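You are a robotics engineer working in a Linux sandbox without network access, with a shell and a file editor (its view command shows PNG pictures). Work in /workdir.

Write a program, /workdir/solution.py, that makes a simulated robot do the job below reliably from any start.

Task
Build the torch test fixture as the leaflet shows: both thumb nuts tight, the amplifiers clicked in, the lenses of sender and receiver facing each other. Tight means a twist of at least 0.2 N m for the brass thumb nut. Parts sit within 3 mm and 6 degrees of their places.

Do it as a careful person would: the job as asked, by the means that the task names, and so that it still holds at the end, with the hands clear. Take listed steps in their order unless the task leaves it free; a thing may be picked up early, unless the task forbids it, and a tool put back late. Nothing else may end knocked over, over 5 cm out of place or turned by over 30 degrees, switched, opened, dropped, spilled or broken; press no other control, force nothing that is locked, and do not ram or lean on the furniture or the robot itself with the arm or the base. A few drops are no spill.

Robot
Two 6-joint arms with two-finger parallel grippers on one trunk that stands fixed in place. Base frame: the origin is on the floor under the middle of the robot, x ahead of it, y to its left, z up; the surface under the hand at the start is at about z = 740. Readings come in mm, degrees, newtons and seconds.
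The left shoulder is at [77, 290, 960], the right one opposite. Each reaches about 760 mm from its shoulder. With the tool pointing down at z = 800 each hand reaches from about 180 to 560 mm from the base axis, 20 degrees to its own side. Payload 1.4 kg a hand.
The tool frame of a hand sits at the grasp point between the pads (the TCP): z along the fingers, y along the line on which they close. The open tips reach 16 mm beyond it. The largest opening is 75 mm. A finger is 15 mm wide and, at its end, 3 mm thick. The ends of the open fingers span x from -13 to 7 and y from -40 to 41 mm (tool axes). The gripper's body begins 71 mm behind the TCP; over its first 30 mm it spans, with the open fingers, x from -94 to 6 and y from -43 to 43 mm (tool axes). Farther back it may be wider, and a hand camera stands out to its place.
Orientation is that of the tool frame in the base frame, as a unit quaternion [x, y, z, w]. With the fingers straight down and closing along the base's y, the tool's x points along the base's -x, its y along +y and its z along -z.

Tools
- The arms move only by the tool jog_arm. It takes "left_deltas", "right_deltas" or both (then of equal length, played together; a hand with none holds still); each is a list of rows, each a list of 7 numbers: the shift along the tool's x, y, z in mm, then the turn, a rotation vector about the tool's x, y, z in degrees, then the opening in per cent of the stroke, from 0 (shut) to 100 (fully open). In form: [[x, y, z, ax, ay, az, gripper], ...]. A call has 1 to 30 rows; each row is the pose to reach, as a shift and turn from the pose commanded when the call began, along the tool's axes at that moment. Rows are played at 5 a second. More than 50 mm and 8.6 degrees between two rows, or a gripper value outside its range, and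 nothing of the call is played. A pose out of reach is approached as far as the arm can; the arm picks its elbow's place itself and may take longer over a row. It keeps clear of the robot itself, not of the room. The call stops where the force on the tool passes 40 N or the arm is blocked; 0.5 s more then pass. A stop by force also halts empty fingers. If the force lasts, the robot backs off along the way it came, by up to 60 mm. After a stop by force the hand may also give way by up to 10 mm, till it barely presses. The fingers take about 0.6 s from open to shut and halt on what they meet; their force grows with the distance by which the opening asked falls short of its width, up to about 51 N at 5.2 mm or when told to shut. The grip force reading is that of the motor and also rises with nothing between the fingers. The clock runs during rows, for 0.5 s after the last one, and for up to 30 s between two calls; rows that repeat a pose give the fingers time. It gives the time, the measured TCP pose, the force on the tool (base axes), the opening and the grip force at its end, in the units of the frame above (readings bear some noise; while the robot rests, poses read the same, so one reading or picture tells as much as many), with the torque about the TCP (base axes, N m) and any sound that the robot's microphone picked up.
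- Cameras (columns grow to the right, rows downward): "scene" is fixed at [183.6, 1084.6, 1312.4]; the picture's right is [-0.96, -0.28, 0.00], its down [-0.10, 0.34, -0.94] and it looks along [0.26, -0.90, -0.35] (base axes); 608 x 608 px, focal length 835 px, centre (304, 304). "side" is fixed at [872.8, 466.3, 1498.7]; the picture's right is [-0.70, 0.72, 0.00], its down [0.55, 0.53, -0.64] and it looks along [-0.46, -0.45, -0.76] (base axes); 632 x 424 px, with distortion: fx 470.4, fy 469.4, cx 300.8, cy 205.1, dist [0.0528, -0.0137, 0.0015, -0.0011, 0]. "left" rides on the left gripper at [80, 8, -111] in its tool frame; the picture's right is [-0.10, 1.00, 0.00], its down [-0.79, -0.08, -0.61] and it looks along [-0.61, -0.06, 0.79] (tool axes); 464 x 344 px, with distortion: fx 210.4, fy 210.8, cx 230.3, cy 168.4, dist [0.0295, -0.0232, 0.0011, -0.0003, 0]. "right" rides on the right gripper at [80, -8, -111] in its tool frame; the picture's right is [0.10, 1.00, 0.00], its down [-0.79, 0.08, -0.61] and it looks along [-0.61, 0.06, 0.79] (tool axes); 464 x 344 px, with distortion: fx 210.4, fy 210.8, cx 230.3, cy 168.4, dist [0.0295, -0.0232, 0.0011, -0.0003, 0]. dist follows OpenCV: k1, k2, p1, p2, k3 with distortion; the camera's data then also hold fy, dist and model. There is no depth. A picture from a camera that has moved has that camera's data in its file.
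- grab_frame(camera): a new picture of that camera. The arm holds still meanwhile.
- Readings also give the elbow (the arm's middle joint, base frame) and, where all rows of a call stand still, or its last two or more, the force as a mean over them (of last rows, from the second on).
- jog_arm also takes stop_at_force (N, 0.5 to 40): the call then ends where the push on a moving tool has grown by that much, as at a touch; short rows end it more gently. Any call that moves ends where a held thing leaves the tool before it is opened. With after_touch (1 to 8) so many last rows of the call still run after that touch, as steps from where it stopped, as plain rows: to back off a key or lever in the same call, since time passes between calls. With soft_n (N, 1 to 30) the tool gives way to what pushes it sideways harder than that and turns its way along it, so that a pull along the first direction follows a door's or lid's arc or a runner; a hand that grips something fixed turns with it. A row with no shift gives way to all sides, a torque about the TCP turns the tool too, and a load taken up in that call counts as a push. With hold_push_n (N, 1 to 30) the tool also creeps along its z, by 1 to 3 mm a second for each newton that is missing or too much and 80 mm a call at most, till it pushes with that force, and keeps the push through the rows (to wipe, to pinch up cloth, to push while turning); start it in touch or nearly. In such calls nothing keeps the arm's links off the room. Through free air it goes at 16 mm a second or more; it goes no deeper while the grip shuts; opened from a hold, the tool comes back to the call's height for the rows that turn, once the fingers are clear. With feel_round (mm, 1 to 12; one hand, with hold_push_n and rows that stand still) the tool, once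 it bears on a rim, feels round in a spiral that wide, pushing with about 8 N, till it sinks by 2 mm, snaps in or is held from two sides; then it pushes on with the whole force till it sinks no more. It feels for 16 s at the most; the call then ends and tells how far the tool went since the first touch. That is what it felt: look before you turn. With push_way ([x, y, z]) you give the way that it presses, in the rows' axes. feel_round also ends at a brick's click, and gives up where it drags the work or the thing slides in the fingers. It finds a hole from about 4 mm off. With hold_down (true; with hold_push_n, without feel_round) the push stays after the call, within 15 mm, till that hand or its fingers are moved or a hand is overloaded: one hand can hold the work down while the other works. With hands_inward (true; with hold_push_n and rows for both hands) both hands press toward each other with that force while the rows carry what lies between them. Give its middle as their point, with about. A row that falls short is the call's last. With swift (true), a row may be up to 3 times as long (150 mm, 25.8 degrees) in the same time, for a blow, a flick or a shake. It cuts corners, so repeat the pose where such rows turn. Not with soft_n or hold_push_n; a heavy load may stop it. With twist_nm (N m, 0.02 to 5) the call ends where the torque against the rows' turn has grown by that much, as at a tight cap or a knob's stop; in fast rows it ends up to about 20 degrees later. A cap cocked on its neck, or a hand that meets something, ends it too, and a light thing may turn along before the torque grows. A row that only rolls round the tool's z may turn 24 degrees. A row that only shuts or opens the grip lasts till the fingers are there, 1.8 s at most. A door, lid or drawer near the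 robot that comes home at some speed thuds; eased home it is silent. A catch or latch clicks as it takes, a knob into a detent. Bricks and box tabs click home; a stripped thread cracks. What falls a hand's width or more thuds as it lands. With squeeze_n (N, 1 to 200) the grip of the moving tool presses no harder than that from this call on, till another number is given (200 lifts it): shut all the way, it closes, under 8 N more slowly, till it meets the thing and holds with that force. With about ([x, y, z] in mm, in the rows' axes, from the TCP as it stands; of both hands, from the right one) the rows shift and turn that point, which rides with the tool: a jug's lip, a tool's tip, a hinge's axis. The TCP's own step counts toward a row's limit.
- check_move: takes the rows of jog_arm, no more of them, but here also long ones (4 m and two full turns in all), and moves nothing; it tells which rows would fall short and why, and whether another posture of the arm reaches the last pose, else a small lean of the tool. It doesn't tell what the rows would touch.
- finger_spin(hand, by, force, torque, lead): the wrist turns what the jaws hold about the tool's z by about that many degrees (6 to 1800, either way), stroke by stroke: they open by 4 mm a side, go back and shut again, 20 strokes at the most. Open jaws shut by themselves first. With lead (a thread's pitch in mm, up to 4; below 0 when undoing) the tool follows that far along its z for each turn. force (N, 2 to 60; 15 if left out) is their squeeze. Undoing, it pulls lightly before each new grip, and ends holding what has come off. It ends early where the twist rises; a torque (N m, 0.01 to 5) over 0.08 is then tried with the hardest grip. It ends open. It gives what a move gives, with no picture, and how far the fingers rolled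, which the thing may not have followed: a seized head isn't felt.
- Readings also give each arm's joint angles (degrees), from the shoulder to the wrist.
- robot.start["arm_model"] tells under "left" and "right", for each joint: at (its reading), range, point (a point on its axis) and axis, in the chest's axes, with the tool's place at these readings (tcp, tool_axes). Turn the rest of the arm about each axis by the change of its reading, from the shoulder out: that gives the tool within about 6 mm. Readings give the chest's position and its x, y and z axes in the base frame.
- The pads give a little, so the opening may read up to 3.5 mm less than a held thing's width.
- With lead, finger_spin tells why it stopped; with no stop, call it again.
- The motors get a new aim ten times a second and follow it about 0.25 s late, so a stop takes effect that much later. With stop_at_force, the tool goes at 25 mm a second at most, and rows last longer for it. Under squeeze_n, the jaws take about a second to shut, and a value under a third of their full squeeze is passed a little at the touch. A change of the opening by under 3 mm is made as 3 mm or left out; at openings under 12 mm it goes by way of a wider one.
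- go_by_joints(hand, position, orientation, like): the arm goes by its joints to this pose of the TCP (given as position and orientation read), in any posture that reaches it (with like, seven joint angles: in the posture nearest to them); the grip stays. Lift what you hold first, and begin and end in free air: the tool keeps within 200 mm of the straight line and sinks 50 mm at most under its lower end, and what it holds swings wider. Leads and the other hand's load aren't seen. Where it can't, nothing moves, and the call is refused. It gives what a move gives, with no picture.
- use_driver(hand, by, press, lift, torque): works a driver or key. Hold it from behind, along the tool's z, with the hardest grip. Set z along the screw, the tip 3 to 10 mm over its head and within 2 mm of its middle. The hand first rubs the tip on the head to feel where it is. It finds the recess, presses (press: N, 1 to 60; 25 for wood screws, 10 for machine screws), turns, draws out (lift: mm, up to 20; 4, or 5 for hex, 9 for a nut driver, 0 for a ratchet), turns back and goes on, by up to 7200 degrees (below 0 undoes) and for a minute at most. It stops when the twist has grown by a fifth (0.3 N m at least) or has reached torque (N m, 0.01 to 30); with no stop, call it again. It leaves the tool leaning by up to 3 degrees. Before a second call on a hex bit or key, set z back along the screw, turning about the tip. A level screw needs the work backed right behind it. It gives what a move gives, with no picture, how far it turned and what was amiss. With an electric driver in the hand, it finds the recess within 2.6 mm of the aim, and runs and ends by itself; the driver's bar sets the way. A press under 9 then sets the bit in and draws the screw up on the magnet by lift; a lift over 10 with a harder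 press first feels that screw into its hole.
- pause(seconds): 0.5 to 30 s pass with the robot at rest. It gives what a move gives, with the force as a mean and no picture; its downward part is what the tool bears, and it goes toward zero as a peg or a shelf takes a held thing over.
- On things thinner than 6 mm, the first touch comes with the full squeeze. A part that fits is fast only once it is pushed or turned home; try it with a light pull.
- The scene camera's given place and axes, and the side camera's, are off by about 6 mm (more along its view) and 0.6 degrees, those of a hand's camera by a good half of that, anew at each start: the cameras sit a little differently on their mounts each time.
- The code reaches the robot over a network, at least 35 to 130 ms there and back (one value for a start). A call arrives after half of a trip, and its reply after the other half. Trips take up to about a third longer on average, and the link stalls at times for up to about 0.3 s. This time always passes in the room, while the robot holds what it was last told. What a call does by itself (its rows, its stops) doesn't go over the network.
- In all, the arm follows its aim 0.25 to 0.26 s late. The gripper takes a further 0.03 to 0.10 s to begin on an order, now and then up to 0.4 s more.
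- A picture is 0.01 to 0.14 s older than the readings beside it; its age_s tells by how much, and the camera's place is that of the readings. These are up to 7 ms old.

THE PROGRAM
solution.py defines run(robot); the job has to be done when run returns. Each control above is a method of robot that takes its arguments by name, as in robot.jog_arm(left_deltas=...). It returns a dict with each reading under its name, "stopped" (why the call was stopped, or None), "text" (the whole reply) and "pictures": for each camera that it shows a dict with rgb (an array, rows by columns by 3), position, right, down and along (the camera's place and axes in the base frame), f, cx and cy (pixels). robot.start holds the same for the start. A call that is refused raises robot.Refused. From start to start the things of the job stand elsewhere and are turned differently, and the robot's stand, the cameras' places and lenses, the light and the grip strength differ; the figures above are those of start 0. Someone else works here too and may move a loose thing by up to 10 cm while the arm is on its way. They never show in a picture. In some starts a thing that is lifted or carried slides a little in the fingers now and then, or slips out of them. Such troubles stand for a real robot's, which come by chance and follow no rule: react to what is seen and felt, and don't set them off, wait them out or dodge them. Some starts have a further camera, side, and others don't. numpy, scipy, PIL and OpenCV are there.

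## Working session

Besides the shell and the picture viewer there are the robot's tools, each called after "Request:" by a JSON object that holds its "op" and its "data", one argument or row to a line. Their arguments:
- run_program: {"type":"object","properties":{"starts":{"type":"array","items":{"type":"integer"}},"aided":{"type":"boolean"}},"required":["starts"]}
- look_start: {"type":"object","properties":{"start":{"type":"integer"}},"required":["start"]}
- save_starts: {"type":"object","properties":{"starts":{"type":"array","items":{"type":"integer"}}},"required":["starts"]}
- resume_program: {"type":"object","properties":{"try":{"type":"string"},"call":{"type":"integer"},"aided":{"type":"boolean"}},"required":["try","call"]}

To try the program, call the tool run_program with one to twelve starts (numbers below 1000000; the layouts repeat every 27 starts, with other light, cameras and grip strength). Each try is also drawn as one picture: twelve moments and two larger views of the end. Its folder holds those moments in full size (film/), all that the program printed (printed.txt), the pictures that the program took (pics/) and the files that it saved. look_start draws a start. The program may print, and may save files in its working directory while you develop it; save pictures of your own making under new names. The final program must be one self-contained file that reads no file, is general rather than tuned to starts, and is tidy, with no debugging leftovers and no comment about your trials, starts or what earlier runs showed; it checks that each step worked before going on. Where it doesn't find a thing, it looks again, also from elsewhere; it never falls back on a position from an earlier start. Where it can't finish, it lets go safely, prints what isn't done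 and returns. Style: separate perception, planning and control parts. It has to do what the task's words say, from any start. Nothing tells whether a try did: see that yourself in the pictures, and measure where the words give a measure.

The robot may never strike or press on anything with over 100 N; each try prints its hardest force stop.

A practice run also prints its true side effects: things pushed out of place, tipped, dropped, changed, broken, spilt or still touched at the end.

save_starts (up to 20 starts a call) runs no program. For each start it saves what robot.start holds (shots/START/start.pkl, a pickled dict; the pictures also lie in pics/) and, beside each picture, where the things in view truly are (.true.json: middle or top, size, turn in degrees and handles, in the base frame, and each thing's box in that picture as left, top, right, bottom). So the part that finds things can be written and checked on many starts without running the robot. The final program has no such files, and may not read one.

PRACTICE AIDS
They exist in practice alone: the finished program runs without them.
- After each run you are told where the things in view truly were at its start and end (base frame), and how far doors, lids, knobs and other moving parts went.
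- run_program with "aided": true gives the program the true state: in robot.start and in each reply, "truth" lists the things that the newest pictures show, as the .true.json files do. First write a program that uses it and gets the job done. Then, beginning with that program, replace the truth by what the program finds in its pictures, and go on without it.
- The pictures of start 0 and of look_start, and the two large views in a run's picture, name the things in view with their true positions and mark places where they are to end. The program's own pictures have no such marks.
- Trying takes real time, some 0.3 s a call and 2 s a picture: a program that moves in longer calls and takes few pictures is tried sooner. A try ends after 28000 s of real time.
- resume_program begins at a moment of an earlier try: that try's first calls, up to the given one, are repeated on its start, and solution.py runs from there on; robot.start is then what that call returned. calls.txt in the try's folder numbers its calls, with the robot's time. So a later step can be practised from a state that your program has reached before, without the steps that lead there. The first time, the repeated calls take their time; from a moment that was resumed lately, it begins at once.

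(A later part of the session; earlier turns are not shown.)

View /workdir/v/t1.png

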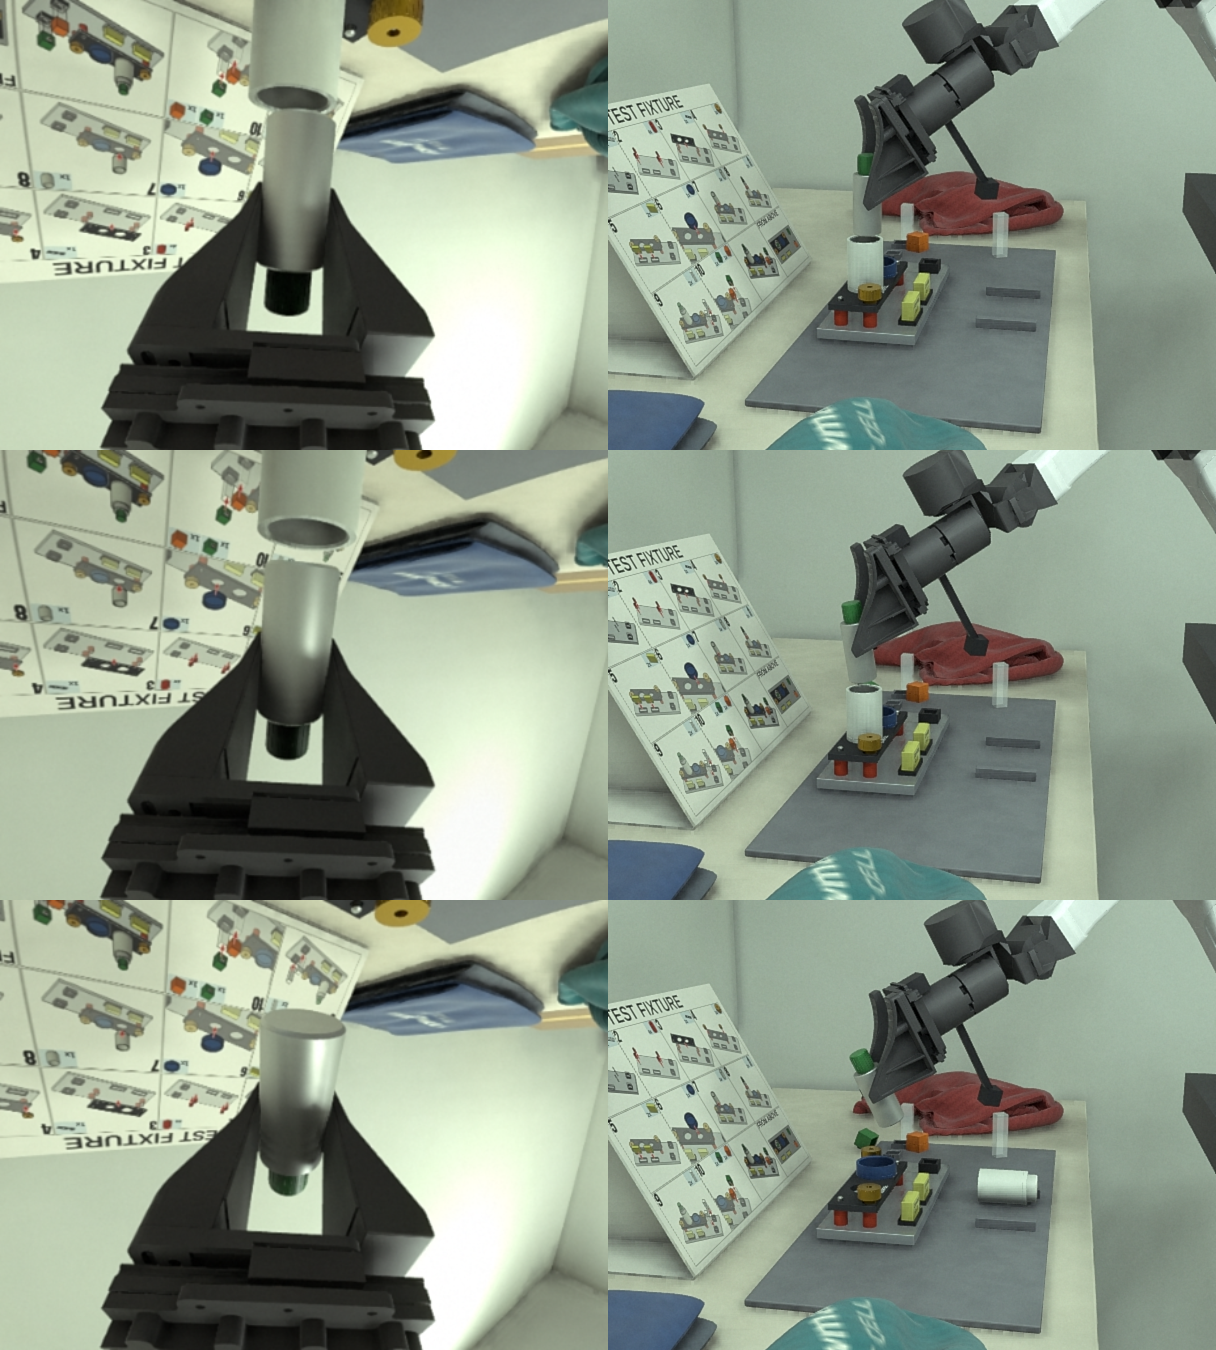

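```bash
cd /workdir; wc -l src/*.py; cat src/b_things.py
```

```text
    11 src/0_head.py
   243 src/a_geometry.py
   170 src/b_things.py
   217 src/c_arm.py
   294 src/d_vision.py
   279 src/e_find.py
   239 src/f_eyes.py
   329 src/g_plan.py
   213 src/h_control.py
   168 src/i_workplace.py
   294 src/j_skills.py
   115 src/k_job.py
  2572 total
# ----------------------------------------------------------------------------
# The things of the job, in the fixture's frame: origin under the middle of the base, x away from the robot
# ----------------------------------------------------------------------------
COLOURS = dict(room=(0, 0, 0), table=(190, 190, 165), mat=(105, 105, 110), cradle=(105, 105, 110),
               base=(155, 160, 160), black=(45, 45, 45), plate=(60, 60, 60), hole=(20, 20, 20), steel=(170, 170, 170),
               red=(180, 55, 45), brass=(150, 115, 30), orange=(215, 115, 45), green=(60, 135, 70),
               yellow=(200, 200, 85), blue=(45, 70, 125), white=(215, 215, 210), glass=(165, 170, 180),
               bore=(100, 100, 100), paper=(215, 215, 205), cloth=(0, 0, 0))
MATERIAL = {name: i for i, name in enumerate(COLOURS)}
VIVID = ("red", "brass", "orange", "green", "yellow", "blue")


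def expected_step(inner, outer):
    """The colour step at an edge between two materials: weights for a signed step, or one for a step of any sign."""
    step = np.subtract(COLOURS[inner], COLOURS[outer], dtype=float)
    if inner == outer or {inner, outer} & {"cloth"}:
        return np.zeros(4)
    if inner == "bore":
        return np.array([-0.58, -0.58, -0.58, 0])
    if inner in VIVID or outer in VIVID:
        return np.r_[unit(step - step.mean()) * 1.2, 0]
    if inner == "glass":
        return np.r_[[-1.2, -0.6, 1.8] if outer == "table" else [0.5, 0.5, 0.5], 0]
    if {inner, outer} & {"steel", "white"}:
        return np.array([0, 0, 0, 0.58])
    return np.r_[unit(step) * 0.58 * (np.linalg.norm(step) > 20 and outer != "room"), 0]


CONTRAST = np.array([[expected_step(inner, outer) for outer in COLOURS] for inner in COLOURS])
TABLE_TOP, MAT_TOP, BASE_TOP = 740.0, 748.0, 762.0
SOCKETS = ((-32.8, -100.3), (33.3, -100.3))
SLOTS = ((-41.8, 15.0), (-41.8, 85.0))
SHORT_STUDS, LONG_STUDS = ((-1.0, -35.0), (33.0, 115.0)), ((-1.0, 115.0), (33.0, -35.0))
SOCKET_TOP, SLOT_TOP, SHORT_STUD_TOP, LONG_STUD_TOP = 776.1, 768.0, 793.0, 805.0
TABLE = box(150, 105, 800, 1590, 700, TABLE_TOP, "table")
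WALL = box(0, -740, 1600, 100, 700, 1600, "room")
CLOTHS = union([box(x, y, length, width, TABLE_TOP, top, "cloth") for x, y, length, width, top in (
    (230, 465, 300, 240, 752), (240, 480, 260, 220, 786), (-75, 465, 220, 250, 750), (-85, 485, 170, 230, 810),
    (-15, -475, 110, 250, 746), (-15, -505, 350, 210, 760), (-15, -520, 350, 190, 815))])
ROBOT_STAND = union([box(65, 0, 200, 870, 792, 853, "room"), cylinder(0, 0, 90, 853, 1600, "room")]
                    + [cylinder(60, y, 116, 853, 1030, "room") for y in (-300, 300)])  # in the base frame
LEAFLET_WIDTH, LEAFLET_HEIGHT, LEAFLET_LEAN = 420.0, 300.0, 31.0
MAT = box(-60, 0, 279.8, 579.8, TABLE_TOP, MAT_TOP, "mat")
CRADLES = union([box(39, y, 25, 25, MAT_TOP, 755, "cradle") for y in (-253, -199)]
                + [box(-150, y, 74, 10, MAT_TOP, 760, "cradle") for y in (-55, 55)])
BASE = union(
    [box(0, 0, 111.9, 269.9, MAT_TOP, BASE_TOP - 0.1, "cradle"), box(0, 0, 112, 270, BASE_TOP - 0.1, BASE_TOP, "base")]
    + [frame(x, y, 19, 19, 4, BASE_TOP, SOCKET_TOP, "black") for x, y in SOCKETS]
    + [frame(x, y, 15, 41, 3, BASE_TOP, SLOT_TOP, "black") for x, y in SLOTS])
STUDS = union([cylinder(x, y, 6, BASE_TOP, SHORT_STUD_TOP, "steel") for x, y in SHORT_STUDS]
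              + [cylinder(x, y, 6, BASE_TOP, LONG_STUD_TOP, "steel") for x, y in LONG_STUDS])
PLATE_ON_CRADLES = pose((-150, 0, 764))

PAD_CENTRE = np.array([-1.0, 0.0, 7.0])
PAD_DEPTHS, LAST_RESORT = {2.0: 0.0, 7.0: 0.04, 10.0: 0.12, 12.5: 0.3}, 1.0


def pinches(axes, width, centres, penalty=0.0, angles=range(0, 360, 5), depths=PAD_DEPTHS):
    """Rows of (tool pose, width, penalty) for closing along an axis of a part, with the fingers from all sides."""
    rows = []
    for axis, (centre, off_centre), angle, depth in itertools.product(axes, centres.items(), angles, depths):
        down = -EZ if abs(axis[2]) < 0.5 else EX
        rotation = np.c_[np.cross(axis, down), axis, down] @ about(1, angle)
        rows.append((pose(centre - rotation @ (-1, 0, depth), rotation), width, penalty + off_centre + depths[depth]))
    return rows


def heights(*levels):
    """Points on a part's axis to pinch at, the first being the best."""
    return {(0, 0, z): 0.06 * i for i, z in enumerate(levels)}


def turns(count, end_for_end=False):
    """The poses that leave a part looking the same."""
    spun = pose(rotation=about(2, np.arange(count) * 360 / count))
    return np.concatenate([spun, spun @ pose(rotation=about(1, 180))]) if end_for_end else spun


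class Kind:
    """A sort of part, about its middle and with z up as built in.

    Symmetries are the turns that change nothing, look-alikes those that change little, downs the ways it can rest."""

    def __init__(self, name, colour, weight, shape, symmetries, look_alikes, downs, grasps):
        self.name, self.colour, self.weight, self.shape = name, colour, weight, shape
        self.symmetries, self.is_round = symmetries, len(symmetries) >= 24
        self.look_alikes = look_alikes[np.trace(look_alikes, axis1=1, axis2=2) < 3.9]
        self.rests = [swing(np.array(down, float), -EZ) for down in downs]
        self.grasps, self.widths, self.penalties = map(np.array, zip(*grasps))
        self.bottom, self.skin = shape.lowest(), shape.skin()
        self.radius = np.linalg.norm(self.skin, axis=1).max()
        self.patch = shape.centre[shape.material == MATERIAL[colour]][0]

    def offset(self, a, b):
        """The shift from one pose to another, and the turn in degrees that symmetry leaves between them."""
        if self.is_round:
            angle = angle_between(a[:3, 2], (b @ self.symmetries)[:, :3, 2])
        else:
            angle = np.linalg.norm(twist_between(a, b @ self.symmetries)[:, 3:], axis=1)
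        return b[:3, 3] - a[:3, 3], angle.min()


def sensor(name, colour):
    lens, on_lens = solid(True, (15.3, 0, 6.3), (5, 5, 3), "black", about(1, 90)), (0.93, 0, -0.36)
    shape = box(0, 0, 24.6, 24.6, -13, 13, colour) + lens + box(0, 0, 19, 19, -13.02, -12, "bore")
    return Kind(name, colour, 0.15, shape, turns(1), pose(rotation=Rotation.create_group("O").as_matrix()),
                (-EZ, EZ, -EX, EY, -EY, on_lens), pinches((EY, -EY), 24.6, heights(2))
                + pinches((EZ, -EZ), 26, heights(0), 0.2) + pinches((EX, -EX), 30.6, {(3, 0, 6): 0}, 0.4))


def end_to_end(length):
    """Pinches along a round or square part's axis, which serve to fetch it out of a tight corner."""
    return pinches((EZ, -EZ), length, heights(0), LAST_RESORT, range(0, 90, 5))


BUFFER = Kind("buffer", "red", 0.05, cylinder(0, 0, 16, -10, 10, "red") + cylinder(0, 0, 7, -10.02, 10.02, "hole"),
              turns(24, True), turns(1), (-EZ, EX), pinches([EY], 16, heights(2, 5, -1)) + end_to_end(20))
PLATE = Kind("nest plate", "plate", 1.3, union(
    [box(0, 0, 56, 176, -4, 4, "plate"), cylinder(0, 28, 34.6, 3, 4.02, "hole"), cylinder(0, -28, 28.6, 3, 4.02, "hole")]
    + [cylinder(x, y, 7.1, 3, 4.02, "hole") for x in (-17, 17) for y in (-75, 75)]), turns(1), turns(2), [-EZ],
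    pinches((EX, -EX), 56, {(0, y, 0): abs(y) / 100 for y in (0, 15, -15, 30, -30)}, 0, range(-45, 46, 5),
            {4.0: 0, 8.0: 0.05})
    + pinches((EY, -EY), 24.4, {(0, -1.5, 0): 0}, LAST_RESORT, range(-40, 41, 5), {9.0: 0}))
NUT = Kind("brass thumb nut", "brass", 0.55, cylinder(0, 0, 26, -3, 9, "brass") + cylinder(0, 0, 16, -9, -3, "brass")
           + cylinder(0, 0, 6, -9.02, 9.02, "hole"), turns(24), turns(1, True), (-EZ, EZ, EX),
           pinches([EY], 26, heights(3.5, 0.5)) + end_to_end(18))
AMPLIFIER = Kind("fibre amplifier", "yellow", 0.2, box(0, 0, 14, 40, -13.5, 13.5, "yellow"), turns(2), turns(1, True),
                 (-EZ, EZ, EX), pinches([EY], 40, heights(4, 0)) + pinches([EX], 14, heights(5), 0.1)
                 + pinches((EZ, -EZ), 27, heights(0), LAST_RESORT))
NEST = Kind("head nest", "blue", 0.3, cylinder(0, 0, 50, -3, 14, "blue") + cylinder(0, 0, 27.5, -14, -3, "blue"),
            turns(24), turns(1, True), (-EZ, EZ, EX), pinches([EY], 50, heights(6)))
HOLDER = Kind("barrel holder", "white", 0.5, cylinder(0, 0, 42, -24, 36, "white")
              + cylinder(0, 0, 33.4, -36, -24, "white") + cylinder(0, 0, 34, -19, 36.02, "bore"),
              turns(24), turns(1, True), (-EZ, EZ, EX), pinches([EY], 42, heights(8, 22, -6))
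              + pinches([EY], 42, heights(-16, 30), LAST_RESORT) + pinches([EY], 33.4, heights(-32), LAST_RESORT))
GAUGE = Kind("setting gauge", "green", 1.8, cylinder(0, 0, 32.8, -46, 24, "steel") + cylinder(0, 0, 22.4, 24, 46, "green"),
             turns(24), turns(1), (-EZ, EX),
             pinches([EY], 22.4, heights(38.5), 0.1, range(-65, 66, 5), {7.0: 0, 10.0: 0.1})
             + pinches([EY], 32.8, heights(-5, 12)))
POST = Kind("acrylic post", "glass", 0.25, box(0, 0, 17.8, 17.8, -33, 33, "glass"), turns(4, True), turns(1), (-EZ, EX),
            pinches([EY], 17.8, heights(10, 22, 0)) + end_to_end(66))
SENDER, RECEIVER = sensor("beam sender", "orange"), sensor("beam receiver", "green")
STOCK = {PLATE: 1, NEST: 1, SENDER: 1, RECEIVER: 1, AMPLIFIER: 2, NUT: 2, BUFFER: 4, GAUGE: 1, HOLDER: 1, POST: 2}


@dataclass(eq=False)
class Seat:
    """A place of the leaflet: travel is the way from first touch to home, host the seat of the part it rests in."""
    kind: Kind
    centre: tuple
    travel: float
    host: object = None
    yaw: float = 0.0
    steepest: float = 60.0

    @property
    def pose(self):
        return pose(self.centre, about(2, self.yaw))


def leaflet_steps():
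    buffers = [Seat(BUFFER, (x, y, 772), top - BASE_TOP) for top, studs in
               ((SHORT_STUD_TOP, SHORT_STUDS), (LONG_STUD_TOP, LONG_STUDS)) for x, y in studs]
    plate = Seat(PLATE, (16, 40, 786), 23)
    holder = Seat(HOLDER, (16, 68, 814), 12, plate)
    posts = [Seat(POST, (x, y, 795), 14) for x, y in SOCKETS]
    return (buffers + [plate] + [Seat(NUT, (x, y, 799), 15) for x, y in LONG_STUDS]
            + [Seat(AMPLIFIER, (x, y, 775.5), 6, steepest=38) for x, y in SLOTS]
            + [Seat(NEST, (16, 12, 792.5), 11.5, plate), holder, Seat(GAUGE, (16, 68, 841), 55, holder)] + posts[::-1]
            + [Seat(RECEIVER, (*SOCKETS[1], 828), 13, posts[1], 180), Seat(SENDER, (*SOCKETS[0], 828), 13, posts[0])])
```

```bash
cd /workdir; cat src/g_plan.py
```

```text
# ----------------------------------------------------------------------------
# Planning: grasps, regrasps and ways through the air
# ----------------------------------------------------------------------------
FINGER_ROOM, TIP_TOUCH, HOVER = 12.0, 1.5, 30.0
MOVE_COST, HARD_GRASP = 1.5, 1.6
TALLEST_LOOSE = 845.0
CORNERS = np.r_[[0, 4, 49, 45], len(FINGER) + np.array([0, 4, 49, 45]), 2 * len(FINGER) + np.array([0, 4, 5, 9, 18])]


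def tilt_of(tools):
    return angle_between(tools[..., :3, 2], -EZ)


def way_out(tools):
    """The steepest direction in which open fingers slide off a part."""
    return unit(EZ - tools[..., :3, 1] * tools[..., 2:3, 1])


def posture_costs(arm, tools):
    """How awkward each tool pose is for an arm: inf where it is out of reach."""
    q = arm.calibration.rough_joints(tools)
    room = np.minimum(joint_room(q), joint_room(arm.calibration.rough_joints(shifted(tools, HOVER * EZ))) + 2)
    reach_left = UPPER_ARM * FOREARM / (UPPER_ARM + FOREARM) * (1 - np.cos(np.radians(q[..., 2] - ELBOW_BEND)))
    cost = (0.5 * (tilt_of(tools) / 45) ** 2 + 0.6 * np.clip(1 - room / 16, 0, 1) ** 2 + 0.1 * (q[..., 5] / 100) ** 2
            + 1.3 * np.exp(-reach_left / 13) + arm.wariness(q))
    return np.where(room > 2.5, cost, np.inf)


@dataclass(eq=False)
class Spot:
    """A pose of a part, with the cost of holding it there by each hand, symmetry and grasp."""
    pose: np.ndarray
    costs: np.ndarray
    checked: bool = False


class GraspPlanner:
    """Finds the cheapest chain of grasps that takes a part to a seat, by way of rests on the mat if need be.

    If a hand holds the part, its grasp comes first among all, and is allowed a tighter fit."""

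    def __init__(self, arms, bench, part, last_resorts=False, wider=0.0):
        self.arms, self.bench, self.kind = arms, bench, part.kind
        usable = (self.kind.penalties < LAST_RESORT) | last_resorts
        self.grasps, self.penalties = self.kind.grasps[usable], self.kind.penalties[usable]
        self.widths, self.allowances = self.kind.widths[usable], np.zeros(usable.sum())
        for arm in arms:
            if arm.held is part:
                self.grasps, self.penalties = np.r_[[inverse(arm.in_hand)], self.grasps], np.r_[0, self.penalties]
                self.widths, self.allowances = np.r_[arm.opening - 3, self.widths], np.r_[2.0, self.allowances]
        self.openings, scene = np.minimum(self.widths + FINGER_ROOM + wider, 74), bench.shape(part)
        is_floor = np.isin(scene.material, (MATERIAL["table"], MATERIAL["mat"]))
        self.floor, self.things = scene[is_floor], scene[~is_floor]

    def tools(self, place):
        """The tool poses for each symmetry and grasp."""
        return place @ self.kind.symmetries[:, None] @ self.grasps

    def best_tool(self, spot, hand, grasp):
        return self.tools(spot.pose)[np.argmin(spot.costs[hand, :, grasp]), grasp]

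    def spot(self, place, floor=TABLE_TOP):
        """Rates all grasps at a pose by reach, by their height over a level floor and by how the weight twists them."""
        tools = self.tools(place)
        costs = np.full((len(self.arms),) + tools.shape[:2], np.inf, np.float32)
        symmetry, grasp = np.nonzero(tools[..., 2, 2] < -0.42)
        balls = apply(tools[symmetry, grasp], gripper_balls("left", self.openings)[:, CORNERS][grasp])
        gaps = balls[..., 2] - RADII[CORNERS] - floor - np.where(FINGERS[CORNERS], -TIP_TOUCH, 3)
        clear = gaps.min(1, initial=50) + self.allowances[grasp] > 0
        symmetry, grasp = symmetry[clear], grasp[clear]
        held = tools[symmetry, grasp]
        levers = np.sum(np.cross(place[:3, 3] - (held @ pose(PAD_CENTRE))[:, :3, 3], EZ) * held[:, :3, 1], 1)
        for cost, arm in zip(costs, self.arms):
            cost[symmetry, grasp] = (posture_costs(arm, held) + self.penalties[grasp] / 2
                                     + (levers * self.kind.weight / 70) ** 2)
        return Spot(place, costs)

    def check(self, spot):
        """Adds what the things round a spot cost to its grasps."""
        for cost, arm in zip(spot.costs, self.arms):
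            symmetry, grasp = np.nonzero(np.isfinite(cost))
            tools, openings = self.tools(spot.pose)[symmetry, grasp], self.openings[grasp]
            floor = ball_gaps(arm.hand, tools, openings, self.floor) - np.where(FINGERS, -TIP_TOUCH, 4)
            things = ball_gaps(arm.hand, tools, openings, self.things, 16.0) - np.where(FINGERS, 0.5, 4)
            aslant = (np.abs(tools[:, 2, 1]) > 0.15) & (things.min(1, initial=50) > -2)
            leaving = shifted(tools[aslant], 20 * way_out(tools[aslant]))
            things[aslant] = np.minimum(things[aslant], ball_gaps(arm.hand, leaving, openings[aslant], self.things))
            own = body_room(arm.hand, arm.calibration.rough_joints(tools), openings) - 2 * BODY_ROOM
            floor, things = floor.min(1, initial=50), np.minimum(things.min(1, initial=50), own)
            cost[symmetry, grasp] += np.where(np.minimum(floor, things) + self.allowances[grasp] > 0, 0.8 * np.exp(
                -np.maximum(floor, 0) / 1.5) + 1.2 * np.exp(-np.maximum(things, 0) / 3), np.inf)
        spot.checked = True

    def rests(self):
        """Spots on clear stretches of the mat, for each way up and each heading of the part; the plate has its cradles."""
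        if self.kind is PLATE and self.things.distance(apply(PLATE_ON_CRADLES, PLATE.skin)).min() > -1:
            return [self.spot(place) for place in PLATE_ON_CRADLES @ turns(2)]
        points = np.mgrid[-170:51:20, -260:261:20, MAT_TOP + 12:MAT_TOP + 13].reshape(3, -1).T
        room, spots = self.things.distance(points, 90.0), []
        merit = np.where(room > np.linalg.norm(self.kind.skin[:, :2], axis=1).max() + 14, room, -np.inf)
        between = np.mean([arm.calibration.stand[:3, 3] for arm in self.arms], 0) + 340 * EX
        merit = merit - 0.15 * np.linalg.norm((points - between)[:, :2], axis=1)
        for _ in range(4):
            point = points[np.argmax(merit)]
            if not np.isfinite(merit.max()):
                break
            merit[np.linalg.norm(points - point, axis=1) < 85] = -np.inf
            for rest in self.kind.rests:
                upright = abs(rest[2, 2]) > 0.9
                height = MAT_TOP - self.kind.shape.at(pose(rotation=rest)).lowest()
                for yaw in [0] if upright and self.kind.is_round else range(0, 360, 20):
                    place = pose((*point[:2], height), about(2, yaw) @ rest)
                    if self.things.distance(apply(place, self.kind.skin)).min() > 8:
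                        spots.append(self.spot(place, MAT_TOP))
                        spots[-1].costs += 0.4 * (self.kind.is_round and not upright)
        return spots

    def chain(self, start, spots):
        """The cheapest way from a start on to spots[0], as (cost, [(hand, grasp, spot)])."""
        while True:
            costs = np.array([spot.costs.min(1).ravel() for spot in spots])
            to_go, following = costs[0] + MOVE_COST, np.zeros(costs.shape[1], int)
            for _ in range(3):
                via = costs + (costs + to_go).min(1)[:, None] + MOVE_COST
                following, to_go = np.where(via.min(0) < to_go, via.argmin(0), following), np.minimum(to_go, via.min(0))
            here, moves = start.costs.min(1).ravel(), []
            total = np.min(here + to_go)
            if not np.isfinite(total):
                return total, []
            while not moves or moves[-1][2] is not spots[0]:
                held = np.argmin(here + to_go)
                moves.append((*divmod(held, len(self.grasps)), spots[following[held]]))
                here = costs[following[held]]
            unchecked = {spot for spot in [start] + [move[2] for move in moves] if not spot.checked}
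            if not unchecked:
                return total, moves
            for spot in unchecked:
                self.check(spot)

    def route(self, start, seat):
        """The cost and the moves from a start to a seat, and the seat's spot."""
        goal = self.spot(self.bench.goal(seat))
        goal.costs += np.maximum(tilt_of(self.tools(goal.pose)) - seat.steepest, 0) / 4
        cost, moves = self.chain(start, [goal])
        if cost > 2 * MOVE_COST + 1:
            cost, moves = self.chain(start, [goal] + self.rests())
        return cost, moves, goal


@dataclass
class Pick:
    """The first grasp of a part on the way to its seat, and the cost of the whole way.

    A grasp may be askew by an angle about the upright: the part then turns as the fingers close on it."""
    cost: float
    arm: object
    tool: np.ndarray
    width: float
    opening: float
    skew: float


def plan_pick(arms, bench, part, seat):
    """The best pick of a part for a seat; None if there is none. Rougher grasps are tried where all others are hard."""
    best = None
    for last_resorts, skew in ((False, 0), (True, 0), (True, 13), (True, -13), (True, 26), (True, -26)):
        planner = GraspPlanner(arms, bench, part, last_resorts, 0.4 * abs(skew))
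        start = planner.spot(nudged(part.pose, np.r_[np.zeros(5), skew]))
        planner.check(start)
        if not np.isfinite(start.costs.min()):
            continue
        cost, moves, _ = planner.route(start, seat)
        cost += abs(skew) / 20
        if moves and (best is None or cost < best.cost):
            hand, grasp, _ = moves[0]
            best = Pick(cost, arms[hand], planner.best_tool(start, hand, grasp), planner.widths[grasp],
                        planner.openings[grasp], skew)
        if best and start.costs.min() < HARD_GRASP:
            break
    return best


def grasp_cost(arms, bench, part, without=None, filled=()):
    """How hard the easiest grasp of a part would be without some other part, or with some seats filled."""
    bench = copy.copy(bench)
    bench.parts = [other for other in bench.parts if other is not without]
    bench.obstacles = bench.obstacles + [seat.kind.shape.at(bench.goal(seat)) for seat in filled]
    planner = GraspPlanner(arms, bench, part)
    spot = planner.spot(part.pose)
    planner.check(spot)
    return spot.costs.min()


def plan_early_picks(arms, bench, seats):
    """The parts that are to be brought out first, since the growing fixture would hem them in."""
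    kinds = [seat.kind for seat in seats]
    return [part for part in bench.loose() if grasp_cost(arms, bench, part, filled=seats[:kinds.index(part.kind)])
            > max(HARD_GRASP, grasp_cost(arms, bench, part) + 0.6)]


def plan_clearing(arms, bench, part):
    """A loose neighbour that is better moved before a part is taken up; None if there is none."""
    cost = grasp_cost(arms, bench, part)
    near = [other for other in bench.loose() if 0 < np.linalg.norm(other.position - part.position) < 130]
    costs = [grasp_cost(arms, bench, part, other) + grasp_cost(arms, bench, other) for other in near if cost > HARD_GRASP]
    return near[np.argmin(costs)] if costs and min(costs) < cost - 0.3 else None


def plan_place(arms, bench, arm, seat):
    """The pose to take a held part to next, and whether that is its seat; None if there is no way on."""
    for last_resorts in (False, True):
        planner = GraspPlanner(arms, bench, arm.held, last_resorts)
        start = Spot(None, np.full((len(arms), 1, len(planner.grasps)), np.inf), checked=True)
        start.costs[arms.index(arm), 0, 0] = 0
        _, moves, goal = planner.route(start, seat)
        if moves:
            hand, grasp, spot = moves[0]
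            return planner.best_tool(spot, hand, grasp) @ arm.in_hand, spot is goal
    return None


def plan_rest(bench, arm):
    """A pose on the mat in which the held part can be left; None if there is none."""
    planner = GraspPlanner([arm], bench, arm.held)
    for spot in sorted(planner.rests(), key=lambda spot: spot.costs[0, :, 0].min())[:20]:
        planner.check(spot)
        if np.isfinite(spot.costs[0, :, 0].min()):
            return planner.best_tool(spot, 0, 0) @ arm.in_hand
    return None


def plan_stroke(arms, bench, nut):
    """The arm, its first pose about the nut's middle, and the sweep of the longest easy stroke clockwise."""
    planner, best = GraspPlanner(arms, bench, nut), (0, None)
    spot = planner.spot(pose(nut.position))
    planner.check(spot)
    for arm, costs in zip(arms, spot.costs):
        for length in range(2, 14):
            stretches = np.mean([np.roll(costs, k, 0) for k in range(length + 1)], 0)
            first = np.unravel_index(np.argmin(stretches), stretches.shape)
            merit = np.log(length) + 3 - stretches[first]
            if merit > best[0]:
                best = merit, (arm, shifted(planner.tools(spot.pose)[first], -nut.position), length * 360 / len(NUT.symmetries))
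    return best[1]


def easing(steps):
    """Shares of a way, one a row, that speed up and slow down smoothly and take about so many rows at top speed."""
    count = int(steps) + 2
    speed = np.minimum(np.minimum(np.arange(count) + 0.5, count - np.arange(count) - 0.7), 1.5)
    return np.cumsum(speed) / speed.sum()


def eased(start, end, step):
    """Postures from start to end, one a row; step is the top speed in mm."""
    tools = tool_at(np.linspace(start, end, 5))
    twists = twist_between(tools[:-1], tools[1:])
    length = max(np.linalg.norm(twists[:, :3], axis=1).sum(), 5.5 * np.linalg.norm(twists[:, 3:], axis=1).sum())
    return start + np.outer(easing(length / step), end - start)


def way_room(arm, postures, scene, opening=None):
    """The least room between the scene and the gripper, with what it holds, at each posture."""
    tools = arm.calibration.tool(postures, 0)
    room = np.minimum(ball_gaps(arm.hand, tools, np.full(len(tools), opening or arm.opening), scene, 32.0).min(1),
                      1.5 * body_room(arm.hand, postures, opening or arm.opening))
    if arm.held:
        room = np.minimum(room, scene.distance(apply(tools @ arm.in_hand, arm.held.kind.skin)).min(1))
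    return room


def plan_hover(arm, tool, scene, opening=None, least=20):
    """The posture least far off a tool pose that gives the hand room, if it can be with the elbow as at that pose."""
    final, postures = arm.calibration.joints(tool, 0), []
    for height in range(least, least + 111, 8):
        target = shifted(tool, height * EZ + (0 if arm.held else min(height, 30) * (way_out(tool) - EZ)))
        q = arm.posture_for(target, free=LIGHT_JOINTS, weights=(1, 1, 1, 0.1, 0.1, 0.1), start=final)
        if np.linalg.norm(twist_between(arm.calibration.tool(q, 0), target)) > 3.5:
            q = arm.posture_for(target, start=final)
        postures.append((way_room(arm, q[None], scene, opening)[0] - 0.04 * height, q))
        if postures[-1][0] > 11:
            break
    return max(postures, key=lambda posture: posture[0])[1]


def plan_way(arm, goal, scene, opening=None):
    """Corner postures for a way to a goal posture that keeps clear of the scene; None if there is none.

    On a long way, an empty hand passes over all that may stand loose on the table."""
    ends, best = np.array([arm.q, goal]), (-np.inf, None)
    opening, end_tools = max(opening or 0, arm.opening), tool_at(ends)
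    end_room, levels = way_room(arm, ends, scene, opening) - 1, end_tools[:, 2, 3]
    is_long = np.linalg.norm(np.diff(end_tools[:, :2, 3], axis=0)) > 60 and not arm.held
    lowest = max(levels.min(), (TALLEST_LOOSE + 25 - arm.calibration.stand[2, 3]) if is_long else -np.inf)
    for rise, pull in ((0, 0), (20, 0), (40, 0), (65, 0), (95, 0), (110, 60), (160, 40), (200, 110)):
        tools = shifted(end_tools, np.outer(np.maximum(lowest + rise - levels, 0), EZ)
                        - pull * unit(end_tools[:, :3, 3] * (1, 1, 0)))
        corners = np.array([ends[0], *np.clip(joints_for(tools), JOINT_LOW, JOINT_HIGH), goal])
        postures = np.concatenate([eased(a, b, 9.0) for a, b in zip(corners, corners[1:])])
        away = np.linalg.norm((tool_at(postures)[:, None, :2, 3] - end_tools[:, :2, 3]), axis=2)
        wanted = np.minimum(28, (np.minimum(end_room, 14) + 0.5 * away).min(1))
        room = way_room(arm, postures, scene, opening)
        if np.min(room - wanted) > best[0] and room.min() > min(end_room.min() - 2, 6):
            best = np.min(room - wanted), corners[1:]
        if best[0] > 0:
            break
    return best[1]


def plan_view(arm, point, distance, scene, keep_out, earlier=()):
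    """The cost and posture of a clear look at a point, unlike the earlier directions of view; None if there is none."""
    bearing = point - arm.calibration.stand[:3, 3]
    yaw, tilt, stretch = np.mgrid[-105:106:15, -40:51:10, 1:2.3:0.2].reshape(3, -1)
    rotations = about(2, np.degrees(np.arctan2(bearing[1], bearing[0])) + yaw) @ about(1, -tilt) @ DOWN
    mount = arm.calibration.camera_in_tool
    sights = rotations @ mount[:3, :3] @ unit((0, -0.38, 1))
    tools = pose(point - sights * distance * stretch[:, None] - rotations @ mount[:3, 3], rotations)
    postures, eyes = arm.calibration.rough_joints(tools), apply(tools, mount[None, :3, 3])[:, 0]
    lines = point + (eyes - point)[:, None] * np.linspace(0.25, 1, 12)[:, None]
    good = np.flatnonzero((joint_room(postures) > 6) & (scene.distance(lines).min(1) > 8))
    good = good[way_room(arm, postures[good], keep_out) > 15] if len(good) else good
    if not len(good):
        return np.inf, None
    costs = 3 * (stretch - 1) + ((angle_between(sights, -EZ) - 35) / 35) ** 2 + np.abs(postures - arm.q).max(1) / 300
    costs += 2 * arm.wariness(postures)
    for sight in earlier:
        costs += 1.5 * np.exp(-(angle_between(sights, sight) / 30) ** 2)
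    best = good[np.argmin(costs[good])]
    return costs[best], postures[best]
```

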